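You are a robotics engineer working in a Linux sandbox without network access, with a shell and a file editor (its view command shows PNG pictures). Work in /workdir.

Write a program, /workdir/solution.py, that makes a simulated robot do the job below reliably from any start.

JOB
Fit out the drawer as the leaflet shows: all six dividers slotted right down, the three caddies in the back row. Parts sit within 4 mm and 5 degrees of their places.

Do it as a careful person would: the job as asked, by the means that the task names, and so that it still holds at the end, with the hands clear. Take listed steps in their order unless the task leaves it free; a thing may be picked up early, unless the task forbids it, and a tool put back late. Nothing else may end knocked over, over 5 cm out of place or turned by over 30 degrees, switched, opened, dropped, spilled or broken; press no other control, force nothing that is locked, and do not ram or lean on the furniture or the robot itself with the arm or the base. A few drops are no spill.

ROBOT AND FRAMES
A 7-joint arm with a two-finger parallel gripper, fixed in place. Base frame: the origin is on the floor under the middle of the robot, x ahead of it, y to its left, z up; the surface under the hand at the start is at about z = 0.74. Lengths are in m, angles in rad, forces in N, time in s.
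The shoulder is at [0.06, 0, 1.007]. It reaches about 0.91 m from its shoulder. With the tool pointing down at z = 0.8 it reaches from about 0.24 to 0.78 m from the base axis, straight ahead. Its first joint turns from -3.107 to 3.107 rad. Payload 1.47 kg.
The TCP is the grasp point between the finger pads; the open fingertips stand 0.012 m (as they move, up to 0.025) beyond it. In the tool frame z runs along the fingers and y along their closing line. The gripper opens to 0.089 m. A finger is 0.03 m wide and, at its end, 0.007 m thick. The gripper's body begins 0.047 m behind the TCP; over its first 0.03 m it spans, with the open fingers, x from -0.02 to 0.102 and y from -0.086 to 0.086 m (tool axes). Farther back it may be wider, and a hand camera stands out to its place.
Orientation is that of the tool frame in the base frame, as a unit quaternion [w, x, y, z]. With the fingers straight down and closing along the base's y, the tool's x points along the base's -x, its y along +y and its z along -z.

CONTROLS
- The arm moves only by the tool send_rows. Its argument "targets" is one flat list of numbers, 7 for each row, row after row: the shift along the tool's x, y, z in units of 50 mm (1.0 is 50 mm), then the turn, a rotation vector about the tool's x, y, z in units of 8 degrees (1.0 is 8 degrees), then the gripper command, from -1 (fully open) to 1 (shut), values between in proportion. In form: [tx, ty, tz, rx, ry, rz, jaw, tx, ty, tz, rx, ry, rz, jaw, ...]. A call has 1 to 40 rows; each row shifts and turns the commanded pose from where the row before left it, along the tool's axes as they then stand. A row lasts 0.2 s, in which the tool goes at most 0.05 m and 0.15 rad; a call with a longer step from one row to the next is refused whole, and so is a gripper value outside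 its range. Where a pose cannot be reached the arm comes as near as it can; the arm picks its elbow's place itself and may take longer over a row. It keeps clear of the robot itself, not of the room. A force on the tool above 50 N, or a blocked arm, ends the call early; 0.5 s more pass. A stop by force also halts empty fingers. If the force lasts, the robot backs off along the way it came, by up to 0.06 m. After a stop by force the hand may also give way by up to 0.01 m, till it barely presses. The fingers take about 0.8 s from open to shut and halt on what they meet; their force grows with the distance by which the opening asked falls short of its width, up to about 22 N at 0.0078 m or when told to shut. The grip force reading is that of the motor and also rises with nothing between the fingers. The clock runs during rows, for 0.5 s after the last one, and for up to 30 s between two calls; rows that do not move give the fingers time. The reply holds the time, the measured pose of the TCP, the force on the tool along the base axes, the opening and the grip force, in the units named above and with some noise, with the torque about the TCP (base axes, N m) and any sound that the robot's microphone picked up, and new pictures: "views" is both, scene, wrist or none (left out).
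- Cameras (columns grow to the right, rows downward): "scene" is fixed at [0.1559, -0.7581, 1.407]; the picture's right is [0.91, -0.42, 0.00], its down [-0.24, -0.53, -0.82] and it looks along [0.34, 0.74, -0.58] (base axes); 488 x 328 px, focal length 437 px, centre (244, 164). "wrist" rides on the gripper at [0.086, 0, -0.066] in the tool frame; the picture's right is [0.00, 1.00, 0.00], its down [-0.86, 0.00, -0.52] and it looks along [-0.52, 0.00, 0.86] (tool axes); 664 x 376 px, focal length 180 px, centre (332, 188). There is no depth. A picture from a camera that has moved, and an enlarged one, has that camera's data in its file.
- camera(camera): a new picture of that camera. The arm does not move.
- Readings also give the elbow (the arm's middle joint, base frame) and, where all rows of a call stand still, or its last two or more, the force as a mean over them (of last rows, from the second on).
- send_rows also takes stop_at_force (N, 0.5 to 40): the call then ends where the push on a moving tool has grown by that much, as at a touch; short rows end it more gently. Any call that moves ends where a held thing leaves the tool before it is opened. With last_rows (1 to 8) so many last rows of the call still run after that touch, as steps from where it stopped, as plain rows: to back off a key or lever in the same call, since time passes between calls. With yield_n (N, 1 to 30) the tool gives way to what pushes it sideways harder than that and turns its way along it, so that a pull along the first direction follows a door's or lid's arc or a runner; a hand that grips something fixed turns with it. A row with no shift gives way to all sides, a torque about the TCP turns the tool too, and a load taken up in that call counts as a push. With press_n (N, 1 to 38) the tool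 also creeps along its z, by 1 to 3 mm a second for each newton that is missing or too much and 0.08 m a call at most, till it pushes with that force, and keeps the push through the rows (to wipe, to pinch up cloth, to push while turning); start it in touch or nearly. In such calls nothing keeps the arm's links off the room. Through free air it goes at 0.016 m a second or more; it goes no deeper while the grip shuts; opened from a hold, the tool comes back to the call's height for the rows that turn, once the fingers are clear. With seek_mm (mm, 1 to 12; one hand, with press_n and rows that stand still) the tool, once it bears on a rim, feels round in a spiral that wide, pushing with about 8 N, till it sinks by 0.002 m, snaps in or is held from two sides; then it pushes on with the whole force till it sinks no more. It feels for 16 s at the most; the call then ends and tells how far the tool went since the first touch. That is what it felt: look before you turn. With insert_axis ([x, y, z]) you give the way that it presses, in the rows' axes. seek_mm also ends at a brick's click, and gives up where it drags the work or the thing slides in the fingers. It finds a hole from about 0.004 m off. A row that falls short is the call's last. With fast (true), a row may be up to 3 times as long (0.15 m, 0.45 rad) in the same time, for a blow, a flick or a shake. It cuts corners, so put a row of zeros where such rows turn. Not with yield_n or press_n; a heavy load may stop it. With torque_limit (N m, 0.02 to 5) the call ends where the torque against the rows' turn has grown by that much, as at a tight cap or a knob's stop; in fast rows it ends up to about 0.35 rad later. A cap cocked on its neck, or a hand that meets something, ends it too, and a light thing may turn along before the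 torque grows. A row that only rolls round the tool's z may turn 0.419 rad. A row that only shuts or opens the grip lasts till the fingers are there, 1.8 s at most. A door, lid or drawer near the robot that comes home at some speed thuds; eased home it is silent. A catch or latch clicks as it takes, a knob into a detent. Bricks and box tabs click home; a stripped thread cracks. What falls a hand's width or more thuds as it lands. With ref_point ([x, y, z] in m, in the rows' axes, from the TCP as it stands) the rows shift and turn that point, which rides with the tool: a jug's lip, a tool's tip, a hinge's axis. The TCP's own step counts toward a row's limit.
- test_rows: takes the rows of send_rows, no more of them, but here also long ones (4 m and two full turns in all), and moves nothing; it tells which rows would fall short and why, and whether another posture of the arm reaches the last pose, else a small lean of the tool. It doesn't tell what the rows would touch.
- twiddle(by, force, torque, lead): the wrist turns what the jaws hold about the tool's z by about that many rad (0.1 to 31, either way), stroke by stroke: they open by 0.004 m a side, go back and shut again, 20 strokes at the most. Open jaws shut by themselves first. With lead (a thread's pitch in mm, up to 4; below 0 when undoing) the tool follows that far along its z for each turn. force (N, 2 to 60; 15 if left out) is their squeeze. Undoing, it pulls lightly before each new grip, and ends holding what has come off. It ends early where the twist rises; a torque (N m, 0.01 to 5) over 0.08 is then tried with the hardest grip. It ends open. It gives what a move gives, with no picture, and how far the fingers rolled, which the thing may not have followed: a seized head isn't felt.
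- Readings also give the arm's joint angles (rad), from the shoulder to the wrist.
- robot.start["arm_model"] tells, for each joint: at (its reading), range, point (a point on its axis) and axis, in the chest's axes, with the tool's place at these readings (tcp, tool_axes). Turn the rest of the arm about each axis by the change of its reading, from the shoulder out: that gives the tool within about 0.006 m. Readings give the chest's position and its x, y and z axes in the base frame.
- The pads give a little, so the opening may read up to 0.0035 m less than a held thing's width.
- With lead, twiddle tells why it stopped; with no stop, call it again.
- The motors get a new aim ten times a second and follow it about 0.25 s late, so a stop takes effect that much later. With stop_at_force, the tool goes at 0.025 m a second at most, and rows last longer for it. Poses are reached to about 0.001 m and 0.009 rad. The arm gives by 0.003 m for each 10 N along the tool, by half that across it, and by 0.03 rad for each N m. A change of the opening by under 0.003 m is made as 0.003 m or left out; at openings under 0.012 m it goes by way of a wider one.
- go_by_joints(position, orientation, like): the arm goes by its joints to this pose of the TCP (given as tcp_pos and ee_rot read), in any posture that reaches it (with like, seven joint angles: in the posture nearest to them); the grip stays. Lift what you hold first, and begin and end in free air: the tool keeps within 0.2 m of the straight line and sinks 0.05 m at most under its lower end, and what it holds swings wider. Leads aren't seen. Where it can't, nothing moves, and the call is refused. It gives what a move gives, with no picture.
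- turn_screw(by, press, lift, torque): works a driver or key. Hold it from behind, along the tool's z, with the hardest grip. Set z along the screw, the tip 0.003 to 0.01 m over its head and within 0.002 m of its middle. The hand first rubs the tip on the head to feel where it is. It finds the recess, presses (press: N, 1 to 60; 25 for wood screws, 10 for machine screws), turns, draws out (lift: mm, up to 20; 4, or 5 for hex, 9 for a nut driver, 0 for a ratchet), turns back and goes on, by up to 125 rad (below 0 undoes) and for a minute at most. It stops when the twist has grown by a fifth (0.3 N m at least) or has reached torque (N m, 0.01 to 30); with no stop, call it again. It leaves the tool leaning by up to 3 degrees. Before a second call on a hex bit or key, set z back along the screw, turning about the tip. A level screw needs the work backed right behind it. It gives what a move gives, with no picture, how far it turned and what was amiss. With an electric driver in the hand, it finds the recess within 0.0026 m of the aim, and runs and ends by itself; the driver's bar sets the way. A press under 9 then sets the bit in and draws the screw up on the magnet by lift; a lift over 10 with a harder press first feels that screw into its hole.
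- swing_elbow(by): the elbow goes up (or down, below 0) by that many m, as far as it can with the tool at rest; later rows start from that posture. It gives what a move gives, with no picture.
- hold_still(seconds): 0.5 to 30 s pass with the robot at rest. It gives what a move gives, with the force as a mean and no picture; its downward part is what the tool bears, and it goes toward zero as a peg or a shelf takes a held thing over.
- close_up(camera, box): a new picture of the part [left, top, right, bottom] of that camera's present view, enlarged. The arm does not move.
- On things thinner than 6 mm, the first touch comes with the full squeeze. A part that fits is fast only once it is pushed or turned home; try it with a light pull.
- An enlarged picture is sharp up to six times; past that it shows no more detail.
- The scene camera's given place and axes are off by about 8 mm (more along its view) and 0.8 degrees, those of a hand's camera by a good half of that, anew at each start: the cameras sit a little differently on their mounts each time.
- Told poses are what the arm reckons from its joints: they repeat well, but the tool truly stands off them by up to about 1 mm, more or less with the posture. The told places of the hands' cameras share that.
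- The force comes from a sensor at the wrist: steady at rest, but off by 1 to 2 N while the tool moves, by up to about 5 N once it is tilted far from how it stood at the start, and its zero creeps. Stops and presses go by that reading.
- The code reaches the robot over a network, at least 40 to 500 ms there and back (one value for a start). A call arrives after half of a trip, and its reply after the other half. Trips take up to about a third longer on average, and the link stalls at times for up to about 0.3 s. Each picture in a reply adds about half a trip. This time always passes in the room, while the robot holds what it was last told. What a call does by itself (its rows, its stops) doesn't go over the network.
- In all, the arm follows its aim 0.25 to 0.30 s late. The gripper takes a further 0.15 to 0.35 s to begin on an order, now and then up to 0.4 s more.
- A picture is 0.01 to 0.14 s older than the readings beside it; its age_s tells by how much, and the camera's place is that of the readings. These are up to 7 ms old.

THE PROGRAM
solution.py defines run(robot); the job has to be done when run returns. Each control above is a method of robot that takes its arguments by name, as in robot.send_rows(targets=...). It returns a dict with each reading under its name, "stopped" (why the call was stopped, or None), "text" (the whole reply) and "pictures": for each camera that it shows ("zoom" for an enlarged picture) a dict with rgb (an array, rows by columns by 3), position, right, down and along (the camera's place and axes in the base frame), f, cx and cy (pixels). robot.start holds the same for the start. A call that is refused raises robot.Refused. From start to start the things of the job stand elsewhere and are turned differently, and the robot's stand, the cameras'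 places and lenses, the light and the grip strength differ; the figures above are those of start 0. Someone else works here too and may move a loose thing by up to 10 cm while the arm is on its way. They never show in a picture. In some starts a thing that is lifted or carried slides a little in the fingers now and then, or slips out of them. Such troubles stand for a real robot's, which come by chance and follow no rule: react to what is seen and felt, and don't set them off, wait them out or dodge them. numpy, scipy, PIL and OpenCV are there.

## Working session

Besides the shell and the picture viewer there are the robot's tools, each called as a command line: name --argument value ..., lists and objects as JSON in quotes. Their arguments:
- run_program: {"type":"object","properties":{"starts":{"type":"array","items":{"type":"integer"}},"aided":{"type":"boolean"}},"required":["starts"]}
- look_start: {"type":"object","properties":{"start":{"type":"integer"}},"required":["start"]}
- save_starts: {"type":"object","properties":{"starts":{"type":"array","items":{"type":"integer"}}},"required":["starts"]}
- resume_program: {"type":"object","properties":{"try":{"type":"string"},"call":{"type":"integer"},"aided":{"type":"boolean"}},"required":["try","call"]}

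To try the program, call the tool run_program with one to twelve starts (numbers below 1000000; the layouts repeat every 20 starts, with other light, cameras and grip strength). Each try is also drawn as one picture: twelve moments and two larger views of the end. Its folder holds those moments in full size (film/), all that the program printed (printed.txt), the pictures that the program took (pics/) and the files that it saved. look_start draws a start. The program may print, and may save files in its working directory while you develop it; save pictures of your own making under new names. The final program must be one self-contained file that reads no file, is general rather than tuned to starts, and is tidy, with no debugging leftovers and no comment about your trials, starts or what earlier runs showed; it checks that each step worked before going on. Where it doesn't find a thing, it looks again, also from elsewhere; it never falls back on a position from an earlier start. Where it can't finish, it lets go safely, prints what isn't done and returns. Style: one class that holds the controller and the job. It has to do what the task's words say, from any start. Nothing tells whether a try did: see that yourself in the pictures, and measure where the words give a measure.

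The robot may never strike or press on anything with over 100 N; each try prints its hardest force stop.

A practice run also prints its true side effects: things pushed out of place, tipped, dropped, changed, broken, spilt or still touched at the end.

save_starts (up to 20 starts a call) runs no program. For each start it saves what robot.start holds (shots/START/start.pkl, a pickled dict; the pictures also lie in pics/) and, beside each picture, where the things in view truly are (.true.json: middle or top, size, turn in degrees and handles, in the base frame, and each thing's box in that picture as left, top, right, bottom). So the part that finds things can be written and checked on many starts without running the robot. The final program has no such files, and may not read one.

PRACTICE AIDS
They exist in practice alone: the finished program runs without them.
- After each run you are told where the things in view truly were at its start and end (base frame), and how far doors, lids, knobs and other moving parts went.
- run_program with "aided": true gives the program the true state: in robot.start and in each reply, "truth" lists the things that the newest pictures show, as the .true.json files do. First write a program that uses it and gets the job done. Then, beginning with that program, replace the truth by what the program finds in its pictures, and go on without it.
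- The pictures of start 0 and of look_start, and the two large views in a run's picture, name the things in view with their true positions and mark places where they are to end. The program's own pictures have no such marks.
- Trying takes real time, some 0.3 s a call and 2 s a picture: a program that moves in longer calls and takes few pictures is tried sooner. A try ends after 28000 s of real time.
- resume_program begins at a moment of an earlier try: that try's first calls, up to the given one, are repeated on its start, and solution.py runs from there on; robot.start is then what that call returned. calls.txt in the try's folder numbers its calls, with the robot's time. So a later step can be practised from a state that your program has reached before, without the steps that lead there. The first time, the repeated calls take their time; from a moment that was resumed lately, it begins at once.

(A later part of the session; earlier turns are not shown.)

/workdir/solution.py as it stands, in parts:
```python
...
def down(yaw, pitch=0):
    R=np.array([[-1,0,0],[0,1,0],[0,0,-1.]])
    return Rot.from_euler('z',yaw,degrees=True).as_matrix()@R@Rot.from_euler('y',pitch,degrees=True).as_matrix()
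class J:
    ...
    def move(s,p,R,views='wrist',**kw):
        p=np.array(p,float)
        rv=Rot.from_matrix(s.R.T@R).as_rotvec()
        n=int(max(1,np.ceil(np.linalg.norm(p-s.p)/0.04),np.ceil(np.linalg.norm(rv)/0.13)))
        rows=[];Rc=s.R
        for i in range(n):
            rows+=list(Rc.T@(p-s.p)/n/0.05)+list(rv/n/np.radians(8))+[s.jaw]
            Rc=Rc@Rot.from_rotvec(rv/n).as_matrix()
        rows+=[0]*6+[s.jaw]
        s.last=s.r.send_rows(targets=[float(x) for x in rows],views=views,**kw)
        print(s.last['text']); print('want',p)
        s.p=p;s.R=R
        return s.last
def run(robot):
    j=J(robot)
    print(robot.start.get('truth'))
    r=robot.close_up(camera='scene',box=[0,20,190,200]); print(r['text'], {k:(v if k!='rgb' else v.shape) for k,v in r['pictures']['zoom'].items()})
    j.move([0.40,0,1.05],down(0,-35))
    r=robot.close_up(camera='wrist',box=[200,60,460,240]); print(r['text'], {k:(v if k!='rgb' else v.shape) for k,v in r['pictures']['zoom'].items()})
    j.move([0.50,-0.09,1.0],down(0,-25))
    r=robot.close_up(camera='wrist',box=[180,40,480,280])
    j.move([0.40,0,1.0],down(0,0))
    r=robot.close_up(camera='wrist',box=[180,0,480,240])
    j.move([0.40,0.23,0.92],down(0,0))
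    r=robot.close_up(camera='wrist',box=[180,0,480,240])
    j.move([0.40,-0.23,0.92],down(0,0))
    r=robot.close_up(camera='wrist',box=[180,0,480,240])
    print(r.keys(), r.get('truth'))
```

run_program --starts '[5]' --aided true

```text
start 5: the program ran to its end; ended at 14 s after 11 calls; force stops 0; side effects: none; picture: runs/002_start5/film.png
truly, at the start (base frame, m): long divider middle [0.4, 0.272, 0.777], turned 0.0 degrees; long divider middle [0.4, 0.232, 0.777], turned 0.0 degrees; full-width divider middle [0.4, 0.192, 0.777], turned 0.0 degrees; middle divider middle [0.4, -0.185, 0.777], turned 0.0 degrees; short divider middle [0.325, -0.22, 0.777], turned 0.0 degrees; short divider middle [0.475, -0.22, 0.777], turned 0.0 degrees; oak caddy middle [0.284, -0.279, 0.788], turned 0.0 degrees; oak caddy middle [0.4, -0.279, 0.788], turned 0.0 degrees; oak caddy middle [0.516, -0.279, 0.788], turned 0.0 degrees; grooved drawer middle [0.394, 0.005, 0.788], turned -90.0 degrees; parts board middle [0.4, -0.01, 0.751], turned -90.0 degrees; drawer leaflet middle [0.735, -0.089, 0.873], turned -87.0 degrees
truly, at the end (base frame, m): long divider middle [0.4, 0.272, 0.777], turned 0.0 degrees; long divider middle [0.4, 0.232, 0.777], turned 0.0 degrees; full-width divider middle [0.4, 0.192, 0.777], turned 0.0 degrees; middle divider middle [0.4, -0.185, 0.777], turned 0.0 degrees; short divider middle [0.325, -0.22, 0.777], turned 0.0 degrees; short divider middle [0.475, -0.22, 0.777], turned 0.0 degrees; oak caddy middle [0.284, -0.279, 0.788], turned 0.0 degrees; oak caddy middle [0.4, -0.279, 0.788], turned 0.0 degrees; oak caddy middle [0.516, -0.279, 0.788], turned 0.0 degrees; orange t-shirt middle [0.42,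 -0.445, 0.759], its own corners (two of the hem, then the upper outer ends) [[0.492, -0.399, 0.742], [0.511, -0.41, 0.742], [0.458, -0.495, 0.741], [0.484, -0.493, 0.742]], the middle of its top edge [0.325, -0.456, 0.761], 23% lying open; grooved drawer middle [0.394, 0.005, 0.788], turned -90.0 degrees; parts board middle [0.4, -0.01, 0.751], turned -90.0 degrees; drawer leaflet middle [0.735, -0.089, 0.873], turned -87.0 degrees
.05, 0.0]
opening: 0.089
grasp_force: 0.0
joint angles: [0.976, -0.929, -1.299, 2.26, -0.908, 1.356, -3.032]
elbow: [-0.025, -0.2159, 1.194]
joints allow a turn about the tool's z of: [6.283, -0.175]
chest position: [-0.0, -0.0002, 1.0071]
chest axes: [[1.0, -0.0001, 0.0], [0.0001, 1.0, 0.0], [0.0, 0.0, 1.0]]
want [ 0.4  -0.23  0.92]
dict_keys(['stopped', 'text', '1.57 times; it has an f, cx and cy of its own', 'truth', 'pictures']) [{'name': 'long divider', 'centre': [0.4, 0.272, 0.777], 'size': [0.243, 0.006, 0.056], 'yaw': 0.0, 'tilt': 0, 'foot_top_z': [0.749, 0.805]}, {'name': 'long divider', 'centre': [0.4, 0.232, 0.777], 'size': [0.243, 0.006, 0.056], 'yaw': 0.0, 'tilt': 0, 'foot_top_z': [0.749, 0.805]}, {'name': 'full-width divider', 'centre': [0.4, 0.192, 0.777], 'size': [0.283, 0.006, 0.056], 'yaw': 0.0, 'tilt': 0, 'foot_top_z': [0.749, 0.805]}, {'name': 'middle divider', 'centre': [0.4, -0.185, 0.777], 'size': [0.191, 0.006, 0.056], 'yaw': 0.0, 'tilt': 0, 'foot_top_z': [0.749, 0.805]}, {'name': 'short divider', 'centre': [0.325, -0.22, 0.777], 'size': [0.097, 0.006, 0.056], 'yaw': 0.0, 'tilt': 0, 'foot_top_z': [0.749, 0.805]}, {'name': 'short divider', 'centre': [0.475, -0.22, 0.777], 'size': [0.097, 0.006, 0.056], 'yaw': 0.0, 'tilt': 0, 'foot_top_z': [0.749, 0.805]}, {'name': 'oak caddy', 'centre': [0.284, -0.279, 0.788], 'size': [0.086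, 0.055, 0.078], 'yaw': 0.0, 'tilt': 0, 'foot_top_z': [0.749, 0.827]}, {'name': 'oak caddy', 'centre': [0.4, -0.279, 0.788], 'size': [0.086, 0.055, 0.078], 'yaw': 0.0, 'tilt': 0, 'foot_top_z': [0.749, 0.827]}, {'name': 'oak caddy', 'centre': [0.516, -0.279, 0.788], 'size': [0.086, 0.055, 0.078], 'yaw': 0.0, 'tilt': 0, 'foot_top_z': [0.749, 0.827]}, {'name': 'orange t-shirt', 'centre': [0.42, -0.445, 0.759], 'corners': [[0.605, -0.499, 0.744], [0.563, -0.341, 0.747], [0.277, -0.351, 0.742], [0.279, -0.571, 0.741]], 'top_z': 0.809, 'own_corners': [[0.492, -0.399, 0.742], [0.511, -0.41, 0.742], [0.458, -0.495, 0.741], [0.484, -0.493, 0.742]], 'lies_open': 0.23, 'neck': [0.325, -0.456, 0.761]}, {'name': 'grooved drawer', 'centre': [0.394, 0.005, 0.788], 'size': [0.3, 0.297, 0.078], 'yaw': -90.0, 'tilt': 0, 'foot_top_z': [0.749, 0.827]}, {'name': 'parts board', 'centre': [0.4, -0.01, 0.751], 'size': [0.595, 0.35, 0.023], 'yaw': -90.0, 'tilt': 0, 'foot_top_z': [0.74, 0.763]}, {'name': 'drawer leaflet', 'centre': [0.735, -0.089, 0.873], 'size': [0.42, 0.193, 0.265], 'yaw': -87.0, 'tilt': 0, 'foot_top_z': [0.74, 1.005]}]
```

```bash
cd /workdir && ls -R runs/002_start5 && cat runs/002_start5/calls.txt && cut -c1-600 runs/002_start5/printed.txt
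```

```text
runs/002_start5:
calls.txt
film
film.png
pics
printed.txt
solution.py

runs/002_start5/film:
00_0s.png
01_0s.png
02_6s.png
03_6s.png
04_6s.png
05_6s.png
06_13s.png
07_13s.png
08_13s.png
09_13s.png
10_14s.png
11_14s.png

runs/002_start5/pics:
000_scene.json
000_scene.png
000_wrist.json
000_wrist.png
001_zoom.json
001_zoom.png
002_wrist.json
002_wrist.png
003_zoom.json
003_zoom.png
004_wrist.json
004_wrist.png
005_zoom.json
005_zoom.png
006_wrist.json
006_wrist.png
008_zoom.json
008_zoom.png
009_wrist.json
009_wrist.png
010_zoom.json
010_zoom.png
011_wrist.json
011_wrist.png
013_zoom.json
013_zoom.png
1 0.1 s close_up
2 2.2 s send_rows
3 2.5 s close_up
4 4.3 s send_rows
5 4.6 s close_up
6 6.5 s send_rows
7 6.9 s close_up
8 9.3 s send_rows
9 9.7 s close_up
10 13.2 s send_rows
11 13.5 s close_up
[{'name': 'long divider', 'centre': [0.4, 0.272, 0.777], 'size': [0.243, 0.006, 0.056], 'yaw': 0.0, 'tilt': 0, 'foot_top_z': [0.749, 0.805]}, {'name': 'long divider', 'centre': [0.4, 0.232, 0.777], 'size': [0.243, 0.006, 0.056], 'yaw': 0.0, 'tilt': 0, 'foot_top_z': [0.749, 0.805]}, {'name': 'full-width divider', 'centre': [0.4, 0.192, 0.777], 'size': [0.283, 0.006, 0.056], 'yaw': 0.0, 'tilt': 0, 'foot_top_z': [0.749, 0.805]}, {'name': 'middle divider', 'centre': [0.4, -0.185, 0.777], 'size': [0.191, 0.006, 0.056], 'yaw': 0.0, 'tilt': 0, 'foot_top_z': [0.749, 0.805]}, {'name': 'short divider', 
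1.82 times; it has an f, cx and cy of its own {'position': array([0.15  , 0.7014, 1.3805]), 'right': array([-0.9563, -0.2923,  0.    ]), 'down': array([-0.171 ,  0.5596, -0.8109]), 'along': array([ 0.237 , -0.7755, -0.5852]), 'f': 779.8, 'cx': 444.6, 'cy': 262.4, 'age_s': 0.05, 'rgb': (328, 488, 3)}
time: 2.2
tcp_pos: [0.3996, 0.0002, 1.0498]
ee_rot: [0.301, 0.0, 0.954, 0.001]
force: [-0.1, 0.0, 0.2]
wrist_torque: [-0.01, 0.01, -0.01]
opening: 0.089
grasp_force: 0.1
joint angles: [0.578, -1.094, -0.45, 2.749, -0.693, 0.902, -2.616]
elbow: [-0.128, -0.149, 1.1829]
joints allow a turn about the tool's z of: [4.712, -0.698]
chest position: [-0.0, -0.0002, 1.0071]
chest axes: [[1.0, 0.0, 0.0], [0.0, 1.0, 0.0], [0.0, 0.0, 1.0]]
want [0.4  0.   1.05]
2.09 times; it has an f, cx and cy of its own {'position': array([ 2.9070e-01, -1.0000e-04,  1.0544e+00]), 'right': array([5.0e-04, 1.0e+00, 2.4e-03]), 'down': array([ 0.4045, -0.0024,  0.9146]), 'along': array([ 9.146e-01,  5.000e-04, -4.045e-01]), 'f': 376.8, 'cx': 336.2, 'cy': 267.4, 'age_s': 0.032, 'rgb': (376, 664, 3)}
time: 4.3
tcp_pos: [0.5004, -0.0909, 0.9998]
ee_rot: [0.216, 0.003, 0.976, -0.001]
force: [0.1, 0.4, 0.1]
wrist_torque: [-0.06, 0.01, -0.02]
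opening: 0.089
grasp_force: 0.1
joint angles: [0.791, -0.634, -0.932, 2.433, -0.658, 0.752, -2.88]
elbow: [-0.0138, -0.1351, 1.2621]
joints allow a turn about the tool's z of: [6.283, -0.524]
chest position: [-0.0, -0.0002, 1.0071]
chest axes: [[1.0, 0.0, 0.0], [0.0, 1.0, 0.0], [0.0, 0.0, 1.0]]
want [ 0.5  -0.09  1.  ]
time: 6.5
tcp_pos: [0.3997, 0.0005, 0.9999]
ee_rot: [-0.001, -0.003, 1.0, -0.001]
force: [0.6, 0.4, 0.0]
wrist_torque: [-0.06, 0.09, 0.0]
opening: 0.089
grasp_force: 0.0
joint angles: [0.848, -0.627, -0.686, 2.368, -0.396, 1.306, -2.773]
elbow: [-0.007, -0.126, 1.2682]
joints allow a turn about the tool's z of: [6.283, -1.222]
chest position: [-0.0, -0.0002, 1.0071]
chest axes: [[1.0, 0.0, 0.0], [0.0, 1.0, 0.0], [0.0, 0.0, 1.0]]
want [0.4 0.  1. ]
time: 9.3
tcp_pos: [0.3998, 0.2309, 0.9204]
ee_rot: [-0.001, 0.0, 1.0, -0.001]
force: [0.5, -0.1, 0.0]
wrist_torque: [0.0, 0.07, 0.0]
opening: 0.089
grasp_force: 0.1
joint angles: [1.122, -0.157, -0.511, 2.33, -0.094, 0.953, -2.471]
elbow: [0.0831, -0.0119, 1.3039]
joints allow a turn about the tool's z of: [5.585, -0.524]
chest position: [-0.0, -0.0002, 1.0071]
chest axes: [[1.0, 0.0001, 0.0], [-0.0001, 1.0, 0.0], [0.0, 0.0, 1.0]]
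want [0.4  0.23 0.92]
time: 13.2
tcp_pos: [0.3997, -0.2291, 0.9199]
ee_rot: [-0.001, -0.001, 1.0, 0.001]
force: [0.3, 0.3, 0.1]
wrist_torque: [-0.05, 0.05, 0.0]
opening: 0.089
grasp_force: 0.0
joint angles: [0.976, -0.929, -1.299, 2.26, -0.908, 1.356, -3.032]
elbow: [-0.025, -0.2159, 1.194]
joints allow a turn about the tool's z of: [6.283, -0.175]
chest position: [-0.0, -0.0002, 1.0071]
chest axes: [[1.0, -0.0001, 0.0], [0.0001, 1.0, 0.0], [0.0, 0.0, 1.0]]
want [ 0.4  -0.23  0.92]
dict_keys(['stopped', 'text', '1.57 times; it has an f, cx and cy of its own', 'truth', 'pictures']) [{'name': 'long divider', 'centre': [0.4, 0.272, 0.777], 'size': [0.243, 0.006, 0.056], 'yaw': 0.0, 'tilt': 0, 'foot_top_z': [0.749, 0.805]}, {'name': 'long divider', 'centre': [0.4, 0.232, 0.777], 'size': [0.243, 0.006, 0.056], 'yaw': 0.0, 'tilt': 0, 'foot_top_z': [0.749, 0.805]}, {'name': 'full-width divider', 'centre': [0.4, 0.192, 0.777], 'size': [0.283, 0.006, 0.056], 'yaw': 0.0, 'tilt': 0, 'foot_top_z': [0.749, 0.805]}, {'name': 'middle divider', 'centre': [0.4, -0.185, 0.777], 'size': [0
```

View /workdir/runs/002_start5/pics/005_zoom.png

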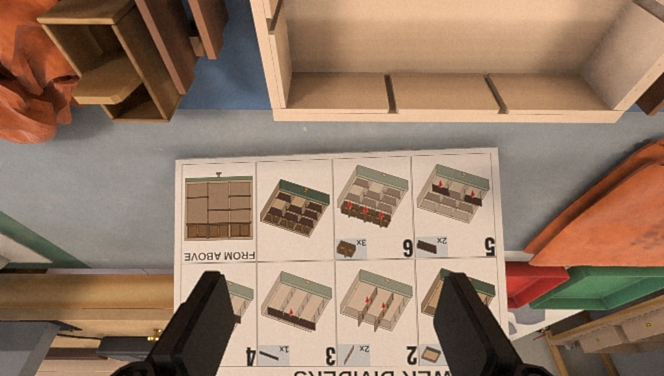

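View /workdir/runs/002_start5/pics/003_zoom.png

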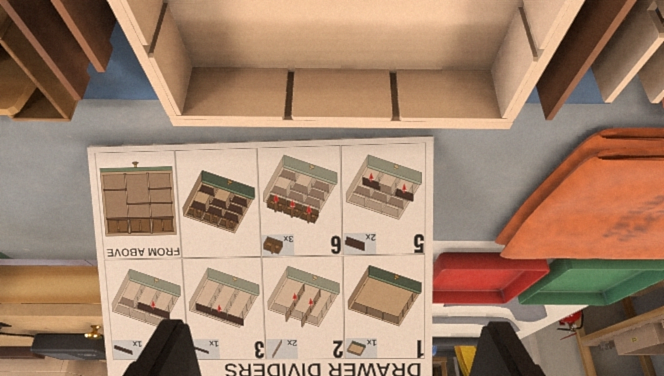

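View /workdir/runs/002_start5/pics/008_zoom.png

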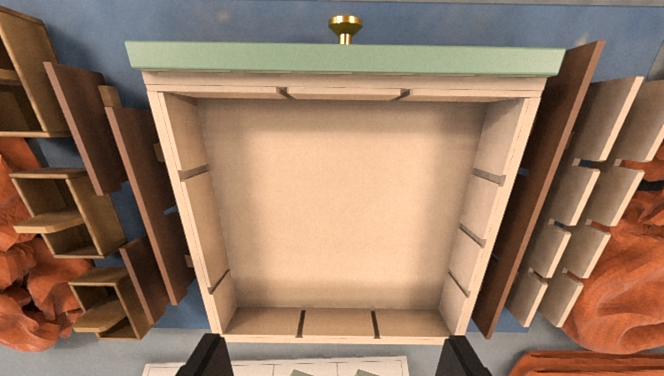

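View /workdir/runs/002_start5/pics/010_zoom.png

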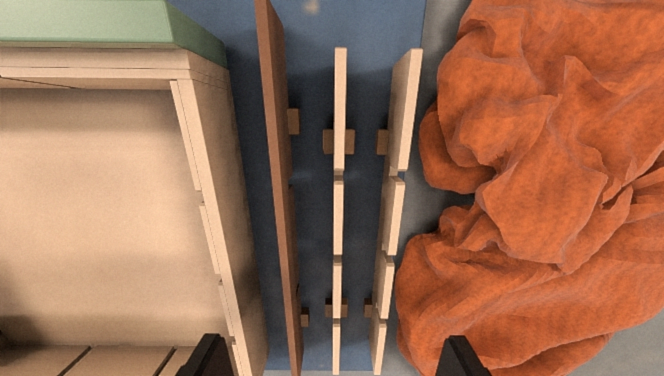

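View /workdir/runs/002_start5/pics/013_zoom.png

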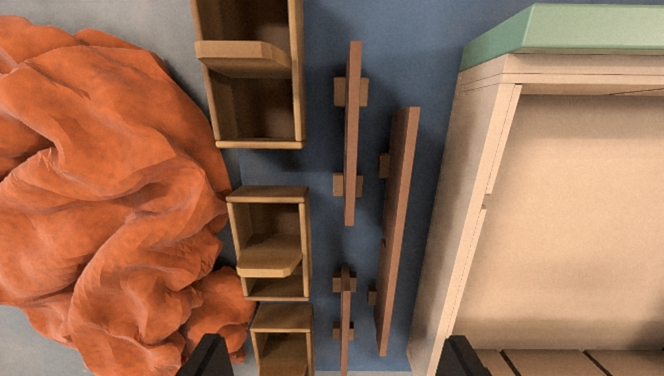

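View /workdir/runs/002_start5/film.png

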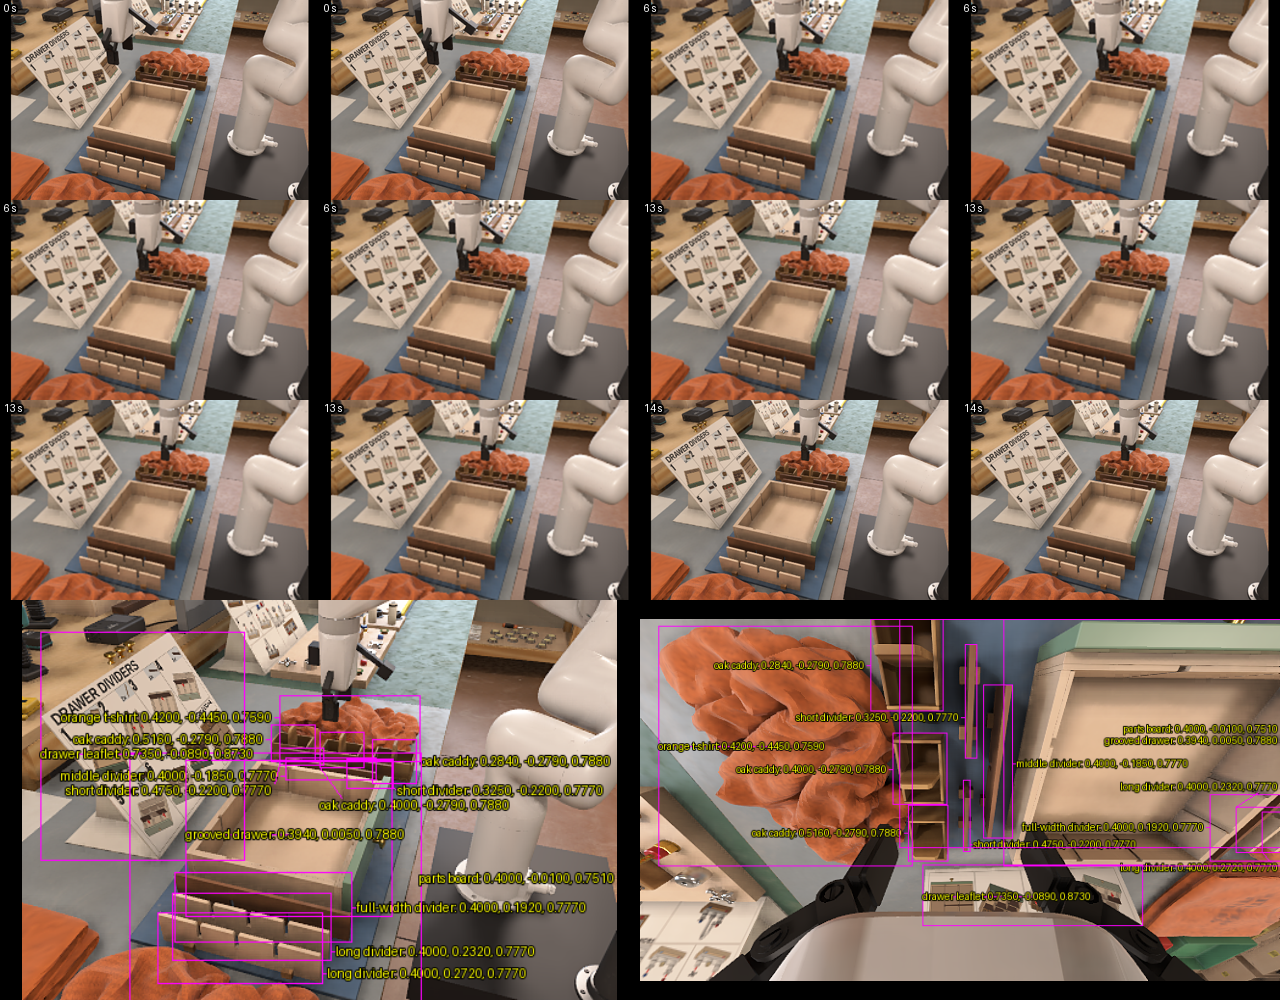

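```bash
cd /workdir && python3 - <<'E'
s=open('solution.py').read()
s=s[:s.index('def run(robot)')]
s+='''
def zoom_at(robot,pic,P,k,cam='wrist'):
    d=np.array(P)-pic['position']; z=d@pic['along']
    u=pic['cx']+pic['f']*(d@pic['right'])/z; v=pic['cy']+pic['f']*(d@pic['down'])/z
    H,W=pic['rgb'].shape[:2]
    w,h=W/k/2,H/k/2
    u=np.clip(u,w,W-w); v=np.clip(v,h,H-h)
    r=robot.close_up(camera=cam,box=[int(u-w),int(v-h),int(u+w),int(v+h)]); print(r['text'][:100])
    return r
def run(robot):
    j=J(robot)
    r=j.move([0.42,-0.09,0.97],down(0,-30))
    pic=r['pictures']['wrist']
    for y in [0.05,-0.05,-0.15,-0.25]:
        for x,z in [(0.69,0.80),(0.75,0.90)]:
            zoom_at(robot,pic,[x,y,z],6)
    j.move([0.40,0,1.0],down(0,0),views='none')
    r=j.move([0.40,0.0,0.93],down(0,0))
    pic=r['pictures']['wrist']
    for x in [0.29,0.51]:
        for y in [-0.1,0.1]:
            zoom_at(robot,pic,[x,y,0.81],3)
    r=j.move([0.40,0.38,0.93],down(0,0))
    zoom_at(robot,r['pictures']['wrist'],[0.4,0.23,0.78],2)
    j.move([0.40,0.3,1.0],down(0,0),views='none')
'''
open('solution.py','w').write(s)
E
```

```text
(no output)
```

run_program --starts '[5]'

```text
start 5: the program ran to its end; ended at 14 s after 18 calls; force stops 0; side effects: none; picture: runs/003_start5/film.png
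truly, at the start (base frame, m): long divider middle [0.4, 0.272, 0.777], turned 0.0 degrees; long divider middle [0.4, 0.232, 0.777], turned 0.0 degrees; full-width divider middle [0.4, 0.192, 0.777], turned 0.0 degrees; middle divider middle [0.4, -0.185, 0.777], turned 0.0 degrees; short divider middle [0.325, -0.22, 0.777], turned 0.0 degrees; short divider middle [0.475, -0.22, 0.777], turned 0.0 degrees; oak caddy middle [0.284, -0.279, 0.788], turned 0.0 degrees; oak caddy middle [0.4, -0.279, 0.788], turned 0.0 degrees; oak caddy middle [0.516, -0.279, 0.788], turned 0.0 degrees; grooved drawer middle [0.394, 0.005, 0.788], turned -90.0 degrees; parts board middle [0.4, -0.01, 0.751], turned -90.0 degrees; drawer leaflet middle [0.735, -0.089, 0.873], turned -87.0 degrees
truly, at the end (base frame, m): long divider middle [0.4, 0.272, 0.777], turned 0.0 degrees; long divider middle [0.4, 0.232, 0.777], turned 0.0 degrees; full-width divider middle [0.4, 0.192, 0.777], turned 0.0 degrees; middle divider middle [0.4, -0.185, 0.777], turned 0.0 degrees; short divider middle [0.325, -0.22, 0.777], turned 0.0 degrees; short divider middle [0.475, -0.22, 0.777], turned 0.0 degrees; oak caddy middle [0.284, -0.279, 0.788], turned 0.0 degrees; oak caddy middle [0.4, -0.279, 0.788], turned 0.0 degrees; oak caddy middle [0.516, -0.279, 0.788], turned 0.0 degrees; orange t-shirt middle [0.421, 0.428, 0.757], its own corners (two of the hem, then the upper outer ends) [[0.296, 0.386, 0.742], [0.256, 0.417, 0.742], [0.377, 0.5, 0.741], [0.349, 0.502, 0.741]], the middle of its top edge [0.533, 0.407, 0.742], 25% lying open; grooved drawer middle [0.394, 0.005, 0.788], turned -90.0 degrees; parts board middle [0.4, -0.01, 0.751], turned -90.0 degrees
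.0071]
chest axes: [[1.0, 0.0, 0.0], [0.0, 1.0, 0.0], [0.0, 0.0, 1.0]]
want [ 0.42 -0.09  0.97]
5.97 times; it has an f, cx and cy of its own
5.97 times; it has an f, cx and cy of its own
5.97 times; it has an f, cx and cy of its own
5.97 times; it has an f, cx and cy of its own
5.97 times; it has an f, cx and cy of its own
5.98 times; it has an f, cx and cy of its own
5.97 times; it has an f, cx and cy of its own
5.98 times; it has an f, cx and cy of its own
time: 6.7
tcp_pos: [0.3996, 0.0001, 0.9998]
ee_rot: [0.0, 0.002, 1.0, 0.001]
force: [0.4, -0.1, -0.2]
wrist_torque: [0.01, 0.05, 0.0]
opening: 0.089
grasp_force: 0.1
joint angles: [0.766, -0.595, -0.628, 2.375, -0.349, 1.285, -2.81]
elbow: [-0.0118, -0.1121, 1.2731]
joints allow a turn about the tool's z of: [6.283, -1.222]
chest position: [-0.0, -0.0002, 1.0071]
chest axes: [[1.0, 0.0, 0.0], [0.0, 1.0, 0.0], [0.0, 0.0, 1.0]]
want [0.4 0.  1. ]
time: 8.1
tcp_pos: [0.3989, -0.0001, 0.9304]
ee_rot: [-0.001, 0.003, 1.0, 0.001]
force: [0.2, 0.7, 0.3]
wrist_torque: [-0.1, 0.02, 0.01]
opening: 0.089
grasp_force: 0.0
joint angles: [0.763, -0.532, -0.705, 2.531, -0.382, 1.066, -2.815]
elbow: [0.0009, -0.104, 1.2802]
joints allow a turn about the tool's z of: [6.283, -0.873]
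chest position: [-0.0, -0.0002, 1.0071]
chest axes: [[1.0, 0.0, 0.0], [0.0, 1.0, 0.0], [0.0, 0.0, 1.0]]
want [0.4  0.   0.93]
3.00 times; it has an f, cx and cy of its own
3.00 times; it has an f, cx and cy of its own
2.99 times; it has an f, cx and cy of its own
3.00 times; it has an f, cx and cy of its own
time: 12.4
tcp_pos: [0.3993, 0.3804, 0.9298]
ee_rot: [0.0, -0.001, 1.0, -0.001]
force: [0.0, 0.2, 0.1]
wrist_torque: [-0.03, 0.01, 0.0]
opening: 0.089
grasp_force: 0.1
joint angles: [1.127, 0.175, -0.302, 1.946, 0.059, 1.03, -2.344]
elbow: [0.1168, 0.084, 1.287]
joints allow a turn about the tool's z of: [5.934, -0.698]
chest position: [-0.0, -0.0002, 1.0071]
chest axes: [[1.0, 0.0001, 0.0], [-0.0001, 1.0, 0.0], [0.0, 0.0, 1.0]]
want [0.4  0.38 0.93]
2.00 times; it has an f, cx and cy of its own
time: 14.4
tcp_pos: [0.4001, 0.2999, 1.0001]
ee_rot: [0.0, -0.001, 1.0, 0.0]
force: [0.1, 0.6, -0.1]
wrist_torque: [-0.09, 0.02, 0.0]
opening: 0.089
grasp_force: 0.0
joint angles: [1.066, -0.079, -0.333, 2.028, -0.028, 1.189, -2.398]
elbow: [0.0881, 0.0149, 1.3029]
joints allow a turn about the tool's z of: [5.411, -0.698]
chest position: [-0.0, -0.0002, 1.0071]
chest axes: [[1.0, 0.0, 0.0], [0.0, 1.0, 0.0], [0.0, 0.0, 1.0]]
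want [0.4 0.3 1. ]
```

```bash
cd /workdir && ls runs/003_start5/pics/*.png; python3 - <<'E'
import cv2,glob,numpy as np
z=sorted(glob.glob('runs/003_start5/pics/*zoom.png'))
I=[cv2.imread(f) for f in z]
L=[i[::-1,::-1] for i in I[:8]]
cv2.imwrite('v/leafA.png',np.vstack([np.hstack([L[1],L[3]]),np.hstack([L[5],L[7]])]))
cv2.imwrite('v/leafB.png',np.vstack([np.hstack([L[0],L[2]]),np.hstack([L[4],L[6]])]))
cv2.imwrite('v/dr.png',np.vstack([np.hstack([I[8],I[9]]),np.hstack([I[10],I[11]])]))
cv2.imwrite('v/side.png',I[12])
E
```

```text
runs/003_start5/pics/000_scene.png
runs/003_start5/pics/000_wrist.png
runs/003_start5/pics/001_wrist.png
runs/003_start5/pics/002_zoom.png
runs/003_start5/pics/003_zoom.png
runs/003_start5/pics/004_zoom.png
runs/003_start5/pics/005_zoom.png
runs/003_start5/pics/006_zoom.png
runs/003_start5/pics/007_zoom.png
runs/003_start5/pics/008_zoom.png
runs/003_start5/pics/009_zoom.png
runs/003_start5/pics/012_wrist.png
runs/003_start5/pics/013_zoom.png
runs/003_start5/pics/014_zoom.png
runs/003_start5/pics/015_zoom.png
runs/003_start5/pics/016_zoom.png
runs/003_start5/pics/017_wrist.png
runs/003_start5/pics/019_zoom.png
```

View /workdir/v/leafA.png

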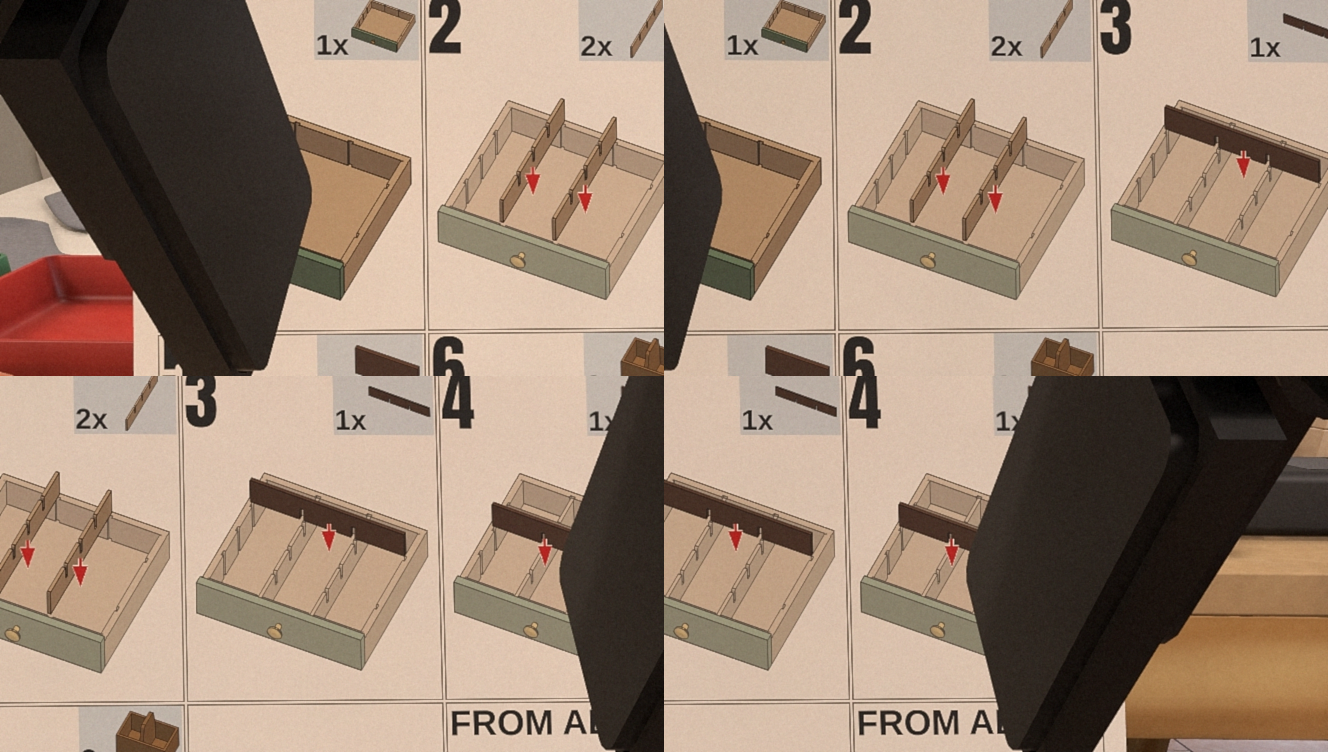

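View /workdir/v/leafB.png

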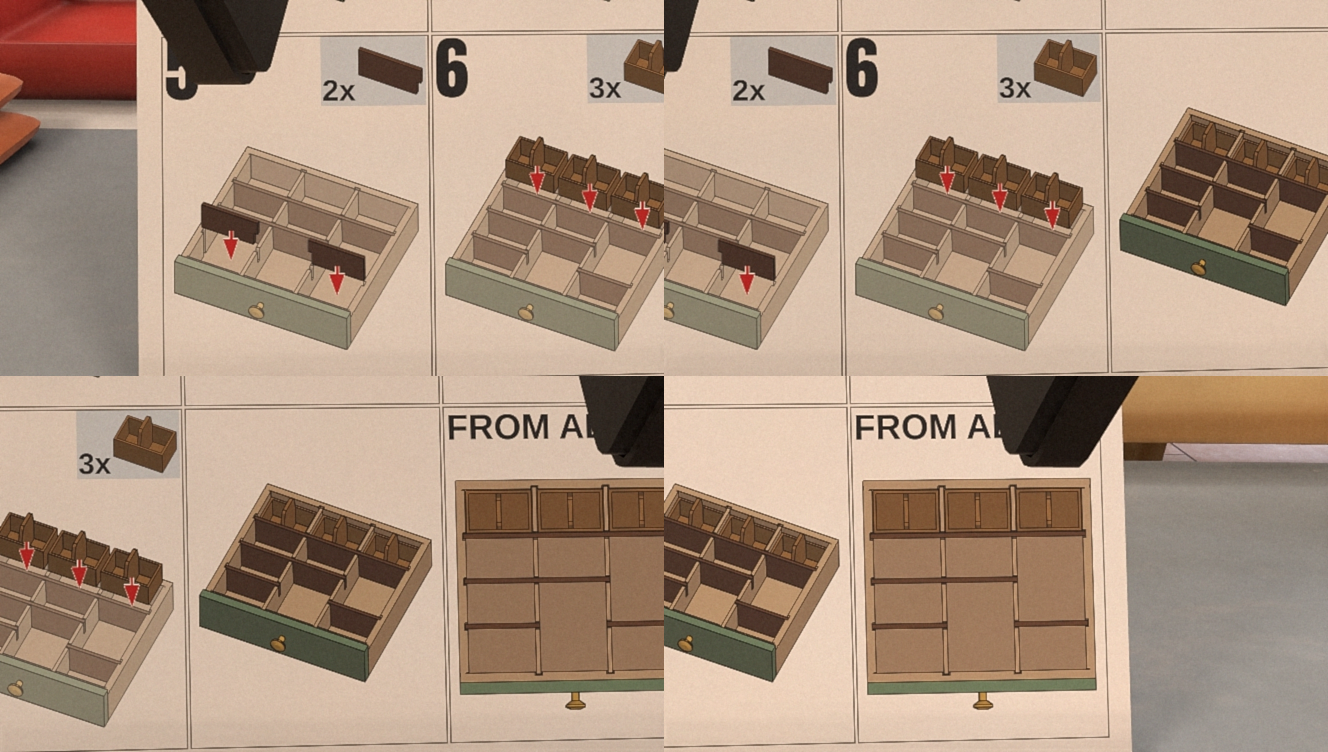

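View /workdir/v/dr.png

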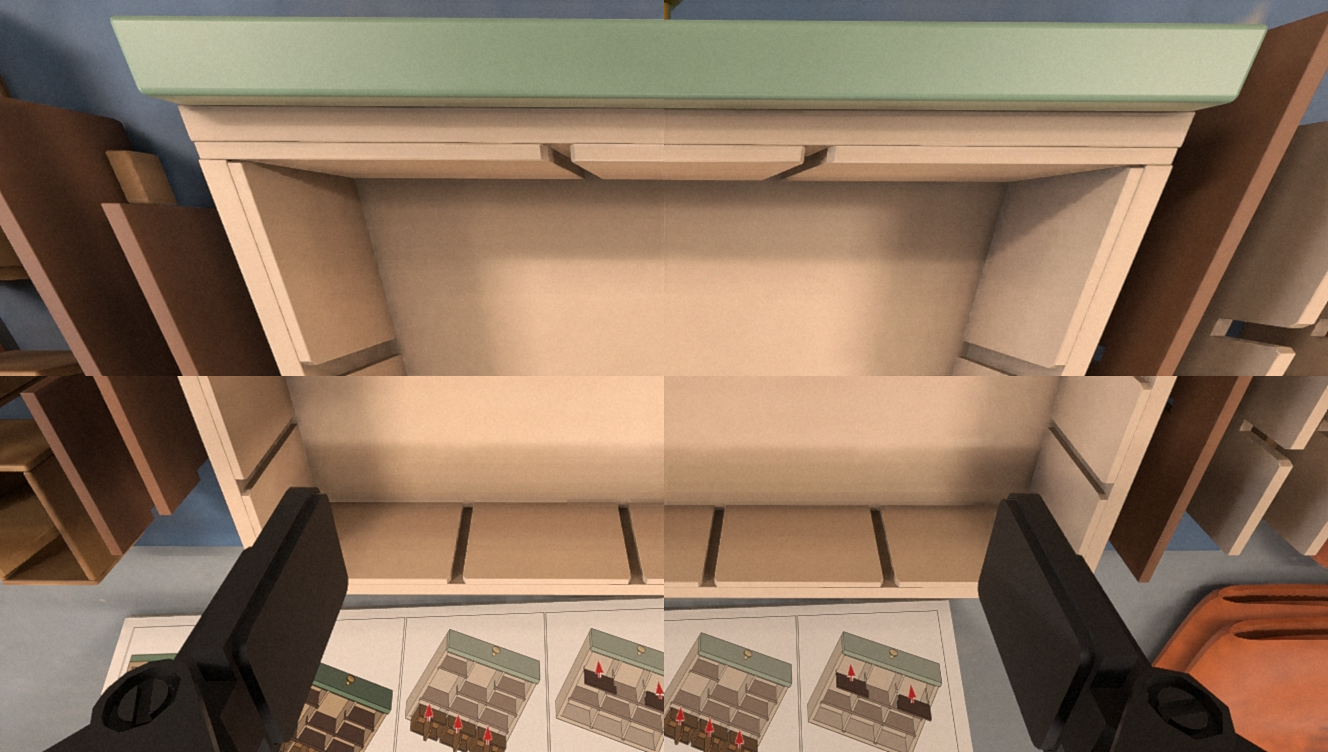

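View /workdir/v/side.png

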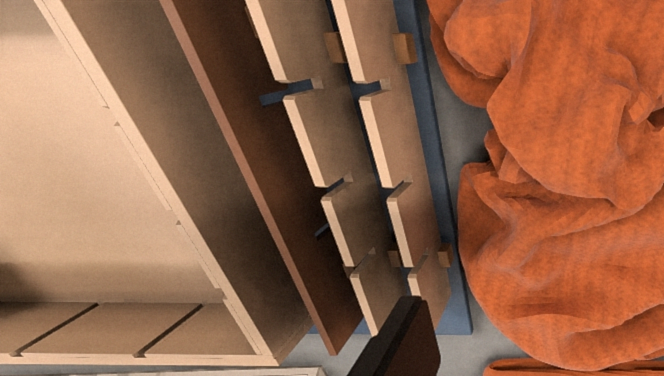

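```bash
cd /workdir && python3 - <<'E'
import pickle,numpy as np
from scipy.spatial.transform import Rotation as Rot
np.set_printoptions(precision=4,suppress=True,linewidth=150)
for s in range(0,20,3):
    d=pickle.load(open(f'shots/{s}/start.pkl','rb'))
    p=d['pictures']['wrist']; A=np.array(d['arm_model']['tool_axes']); q=d['ee_rot']
    R=Rot.from_quat([q[1],q[2],q[3],q[0]]).as_matrix()
    print(s,A@(p['position']-d['tcp_pos']),A@p['right'],A@p['down'],A@p['along'],d['joint angles'])
E
python3 - <<'E'
s=open('/workdir/solution.py').read()
s=s[:s.index('def run(robot)')]
s=s.replace("rows+=[0]*6+[s.jaw]","rows+=([0]*6+[s.jaw])*2").replace("print(s.last['text']); print('want',p)","print('want',p,'got',s.last['tcp_pos'],s.last['ee_rot'],s.last['joint angles'],s.last['stopped'])")
s+='''
def run(robot):
    j=J(robot)
    out=[]
    def keep(r):
        for k,p in r['pictures'].items(): out.append(dict(p,tcp=j.last['tcp_pos'],q=j.last['ee_rot'],joints=j.last['joint angles'],kind=k))
    j.move([0.42,0,1.05],down(0),views='none')
    # to the posture with the camera away from the base
    r=robot.go_by_joints(position=[0.42,0,1.05],orientation=[0,1,0,0],like=[0,-0.4,0,2.1,0,1.3,0]); print(r['text'])
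    j.last=r; j.p=np.array([0.42,0,1.05]); j.R=down(180)
    for yaw,p,pitch in [(180,[0.42,0,1.0],0),(90,[0.42,0,0.98],0),(90,[0.42,0.12,0.92],0),(270,[0.42,0,0.98],0),(270,[0.42,-0.12,0.92],0),(180,[0.48,0.0,0.92],0),(135,[0.42,0.05,1.0],20)]:
        if abs(yaw-180)>80: j.move(j.p,down(180),views='none')
        r=j.move(p,down(yaw,pitch)); keep(r)
        keep(robot.close_up(camera='wrist',box=[166,0,498,188]))
        keep(robot.close_up(camera='wrist',box=[166,94,498,282]))
    for yaw,p in [(180,[0.42,0.23,0.92]),(180,[0.42,-0.23,0.92]),(90,[0.40,0.20,0.88]),(270,[0.40,-0.20,0.89]),(270,[0.40,-0.05,0.89])]:
        if abs(yaw-180)>80: j.move(j.p,down(180),views='none')
        r=j.move(p,down(yaw)); keep(r)
        keep(robot.close_up(camera='wrist',box=[166,0,498,188]))
        keep(robot.close_up(camera='wrist',box=[166,94,498,282]))
    pickle.dump(out,open('survey.pkl','wb'))
'''
open('/workdir/solution.py','w').write(s)
E
```

```text
0 [ 0.0865 -0.0006 -0.0658] [ 0.0002  1.     -0.0001] [-0.8554  0.0001 -0.5181] [-0.5181  0.0002  0.8554] [-0.679, -0.319, 0.155, 2.135, 0.051, 1.325, 2.599]
3 [ 0.0868  0.0003 -0.0662] [-0.      1.     -0.0003] [-0.8553 -0.0001 -0.5181] [-0.5181  0.0002  0.8553] [1.201, -0.642, -0.614, 2.15, -0.356, 1.545, -2.447]
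6 [ 0.0869  0.     -0.0658] [-0.0011  1.      0.0003] [-0.8548 -0.0008 -0.519 ] [-0.519  -0.0008  0.8548] [-0.864, -0.229, 0.412, 1.922, 0.093, 1.431, 2.667]
9 [ 0.087   0.0002 -0.0657] [-0.0013  1.     -0.0007] [-0.8557 -0.0016 -0.5175] [-0.5175 -0.0001  0.8557] [-0.853, -0.162, -0.007, 1.965, -0.002, 1.34, 2.283]
12 [ 0.0862  0.     -0.0659] [ 0.0012  1.     -0.0006] [-0.8566  0.0007 -0.5161] [-0.5161  0.0011  0.8566] [0.97, -0.318, -0.665, 2.171, -0.206, 1.229, -2.744]
15 [ 0.0867  0.0004 -0.0658] [ 0.0006  1.     -0.0013] [-0.8564 -0.0001 -0.5164] [-0.5164  0.0014  0.8564] [1.192, -0.18, 0.035, 1.866, 0.007, 1.456, -1.915]
18 [ 0.0862 -0.0002 -0.0657] [0.0003 1.     0.0013] [-0.8558  0.0009 -0.5175] [-0.5175 -0.0009  0.8558] [-1.112, -0.237, -0.038, 1.906, -0.01, 1.471, 1.995]
```

run_program --starts '[5]' --aided true

```text
start 5: the program ran to its end; ended at 77 s after 45 calls; force stops 0; side effects: none; picture: runs/004_start5/film.png
truly, at the start (base frame, m): long divider middle [0.4, 0.272, 0.777], turned 0.0 degrees; long divider middle [0.4, 0.232, 0.777], turned 0.0 degrees; full-width divider middle [0.4, 0.192, 0.777], turned 0.0 degrees; middle divider middle [0.4, -0.185, 0.777], turned 0.0 degrees; short divider middle [0.325, -0.22, 0.777], turned 0.0 degrees; short divider middle [0.475, -0.22, 0.777], turned 0.0 degrees; oak caddy middle [0.284, -0.279, 0.788], turned 0.0 degrees; oak caddy middle [0.4, -0.279, 0.788], turned 0.0 degrees; oak caddy middle [0.516, -0.279, 0.788], turned 0.0 degrees; grooved drawer middle [0.394, 0.005, 0.788], turned -90.0 degrees; parts board middle [0.4, -0.01, 0.751], turned -90.0 degrees; drawer leaflet middle [0.735, -0.089, 0.873], turned -87.0 degrees
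truly, at the end (base frame, m): long divider middle [0.4, 0.272, 0.777], turned 0.0 degrees; long divider middle [0.4, 0.232, 0.777], turned 0.0 degrees; full-width divider middle [0.4, 0.192, 0.777], turned 0.0 degrees; middle divider middle [0.4, -0.185, 0.777], turned 0.0 degrees; short divider middle [0.325, -0.22, 0.777], turned 0.0 degrees; short divider middle [0.475, -0.22, 0.777], turned 0.0 degrees; oak caddy middle [0.284, -0.279, 0.788], turned 0.0 degrees; oak caddy middle [0.4, -0.279, 0.788], turned 0.0 degrees; oak caddy middle [0.516, -0.279, 0.788], turned 0.0 degrees; grooved drawer middle [0.394, 0.005, 0.788], turned -90.0 degrees; parts board middle [0.4, -0.01, 0.751], turned -90.0 degrees; drawer leaflet middle [0.735, -0.089, 0.873], turned -87.0 degrees; orange t-shirt middle [0.42, -0.445, 0.759], its own corners (two of the hem, then the upper outer ends) [[0.492, -0.399, 0.742], [0.511, -0.41, 0.742], [0.458, -0.495, 0.741], [0.484, -0.493, 0.742]], the middle of its top edge [0.325, -0.456, 0.761], 23% lying open
 -0.005, 1.206, 0.005] None
want [0.42 0.   1.  ] got [0.4198, -0.0001, 1.0003] [0.0, 1.0, 0.0, -0.001] [0.01, -0.391, -0.009, 2.328, -0.005, 1.206, 0.005] None
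want [0.42 0.   0.98] got [0.4197, -0.0003, 0.9803] [0.001, 0.709, -0.705, -0.001] [-0.241, -0.389, 0.215, 2.377, 0.087, 1.148, 1.487] None
want [0.42 0.   0.98] got [0.4195, -0.0001, 0.9801] [0.002, 1.0, -0.002, 0.0] [0.009, -0.38, -0.007, 2.379, -0.007, 1.143, 0.009] None
want [0.42 0.12 0.92] got [0.42, 0.1201, 0.92] [0.002, 0.709, -0.705, 0.001] [-0.108, -0.265, 0.414, 2.435, 0.126, 0.956, 1.785] None
want [0.42 0.12 0.92] got [0.4199, 0.1205, 0.9201] [0.002, 1.0, 0.001, 0.001] [0.089, -0.251, 0.227, 2.44, 0.065, 0.948, 0.271] None
want [0.42 0.   0.98] got [0.4201, -0.0002, 0.9806] [-0.001, 0.708, 0.706, -0.001] [0.197, -0.382, -0.176, 2.374, -0.072, 1.15, -1.504] None
want [0.42 0.   0.98] got [0.4199, 0.0, 0.9803] [-0.001, 1.0, 0.0, -0.002] [-0.047, -0.377, 0.042, 2.375, 0.019, 1.147, -0.016] None
want [ 0.42 -0.12  0.92] got [0.4201, -0.12, 0.9208] [0.001, 0.708, 0.707, -0.003] [0.068, -0.262, -0.372, 2.435, -0.122, 0.955, -1.791] None
want [0.48 0.   0.92] got [0.4799, -0.0, 0.921] [-0.001, 1.0, -0.001, 0.002] [0.059, -0.112, -0.058, 2.304, -0.005, 0.944, 0.005] None
want [0.42 0.05 1.  ] got [0.4195, 0.0494, 1.0004] [0.067, 0.91, -0.377, 0.161] [-0.026, -0.552, 0.288, 2.506, -0.178, 0.988, 1.105] None
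want [0.42 0.23 0.92] got [0.4195, 0.2298, 0.9205] [0.002, 1.0, 0.001, 0.001] [0.241, -0.091, 0.325, 2.278, 0.03, 0.951, 0.545] None
want [ 0.42 -0.23  0.92] got [0.4195, -0.2298, 0.921] [0.002, 1.0, 0.001, 0.001] [-0.197, -0.096, -0.365, 2.279, -0.044, 0.949, -0.536] None
want [ 0.42 -0.23  0.92] got [0.4195, -0.2296, 0.9211] [0.002, 1.0, 0.001, 0.001] [-0.197, -0.096, -0.363, 2.281, -0.044, 0.948, -0.536] None
want [0.4  0.2  0.88] got [0.3998, 0.2006, 0.8804] [0.0, 0.708, -0.706, -0.002] [0.028, -0.143, 0.499, 2.447, 0.099, 0.824, 2.025] None
want [0.4  0.2  0.88] got [0.3998, 0.2008, 0.8805] [-0.002, 1.0, 0.0, 0.0] [0.157, -0.136, 0.374, 2.449, 0.072, 0.82, 0.476] None
want [ 0.4  -0.2   0.89] got [0.3993, -0.1997, 0.8905] [0.002, 0.708, 0.706, -0.001] [-0.035, -0.169, -0.489, 2.438, -0.108, 0.853, -2.016] None
want [ 0.4  -0.2   0.89] got [0.3995, -0.1993, 0.8904] [0.0, 1.0, 0.002, 0.001] [-0.176, -0.159, -0.349, 2.438, -0.072, 0.852, -0.476] None
want [ 0.4  -0.05  0.89] got [0.3999, -0.0495, 0.8907] [0.001, 0.707, 0.707, 0.0] [0.154, -0.337, -0.295, 2.602, -0.129, 0.867, -1.613] None
```

```bash
cd /workdir && ls runs/004_start5 && python3 - <<'E'
import pickle,cv2,numpy as np
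S=pickle.load(open('runs/004_start5/survey.pkl','rb'))
print(len(S))
I=[p['rgb'][:,:,::-1] for p in S]
for k in range(3):
    cv2.imwrite(f'v/sv{k}.png',np.vstack([np.hstack(I[k*12+r*3:k*12+r*3+3]) for r in range(4)]))
E
```

```text
calls.txt
film
film.png
pics
printed.txt
solution.py
survey.pkl
36
```

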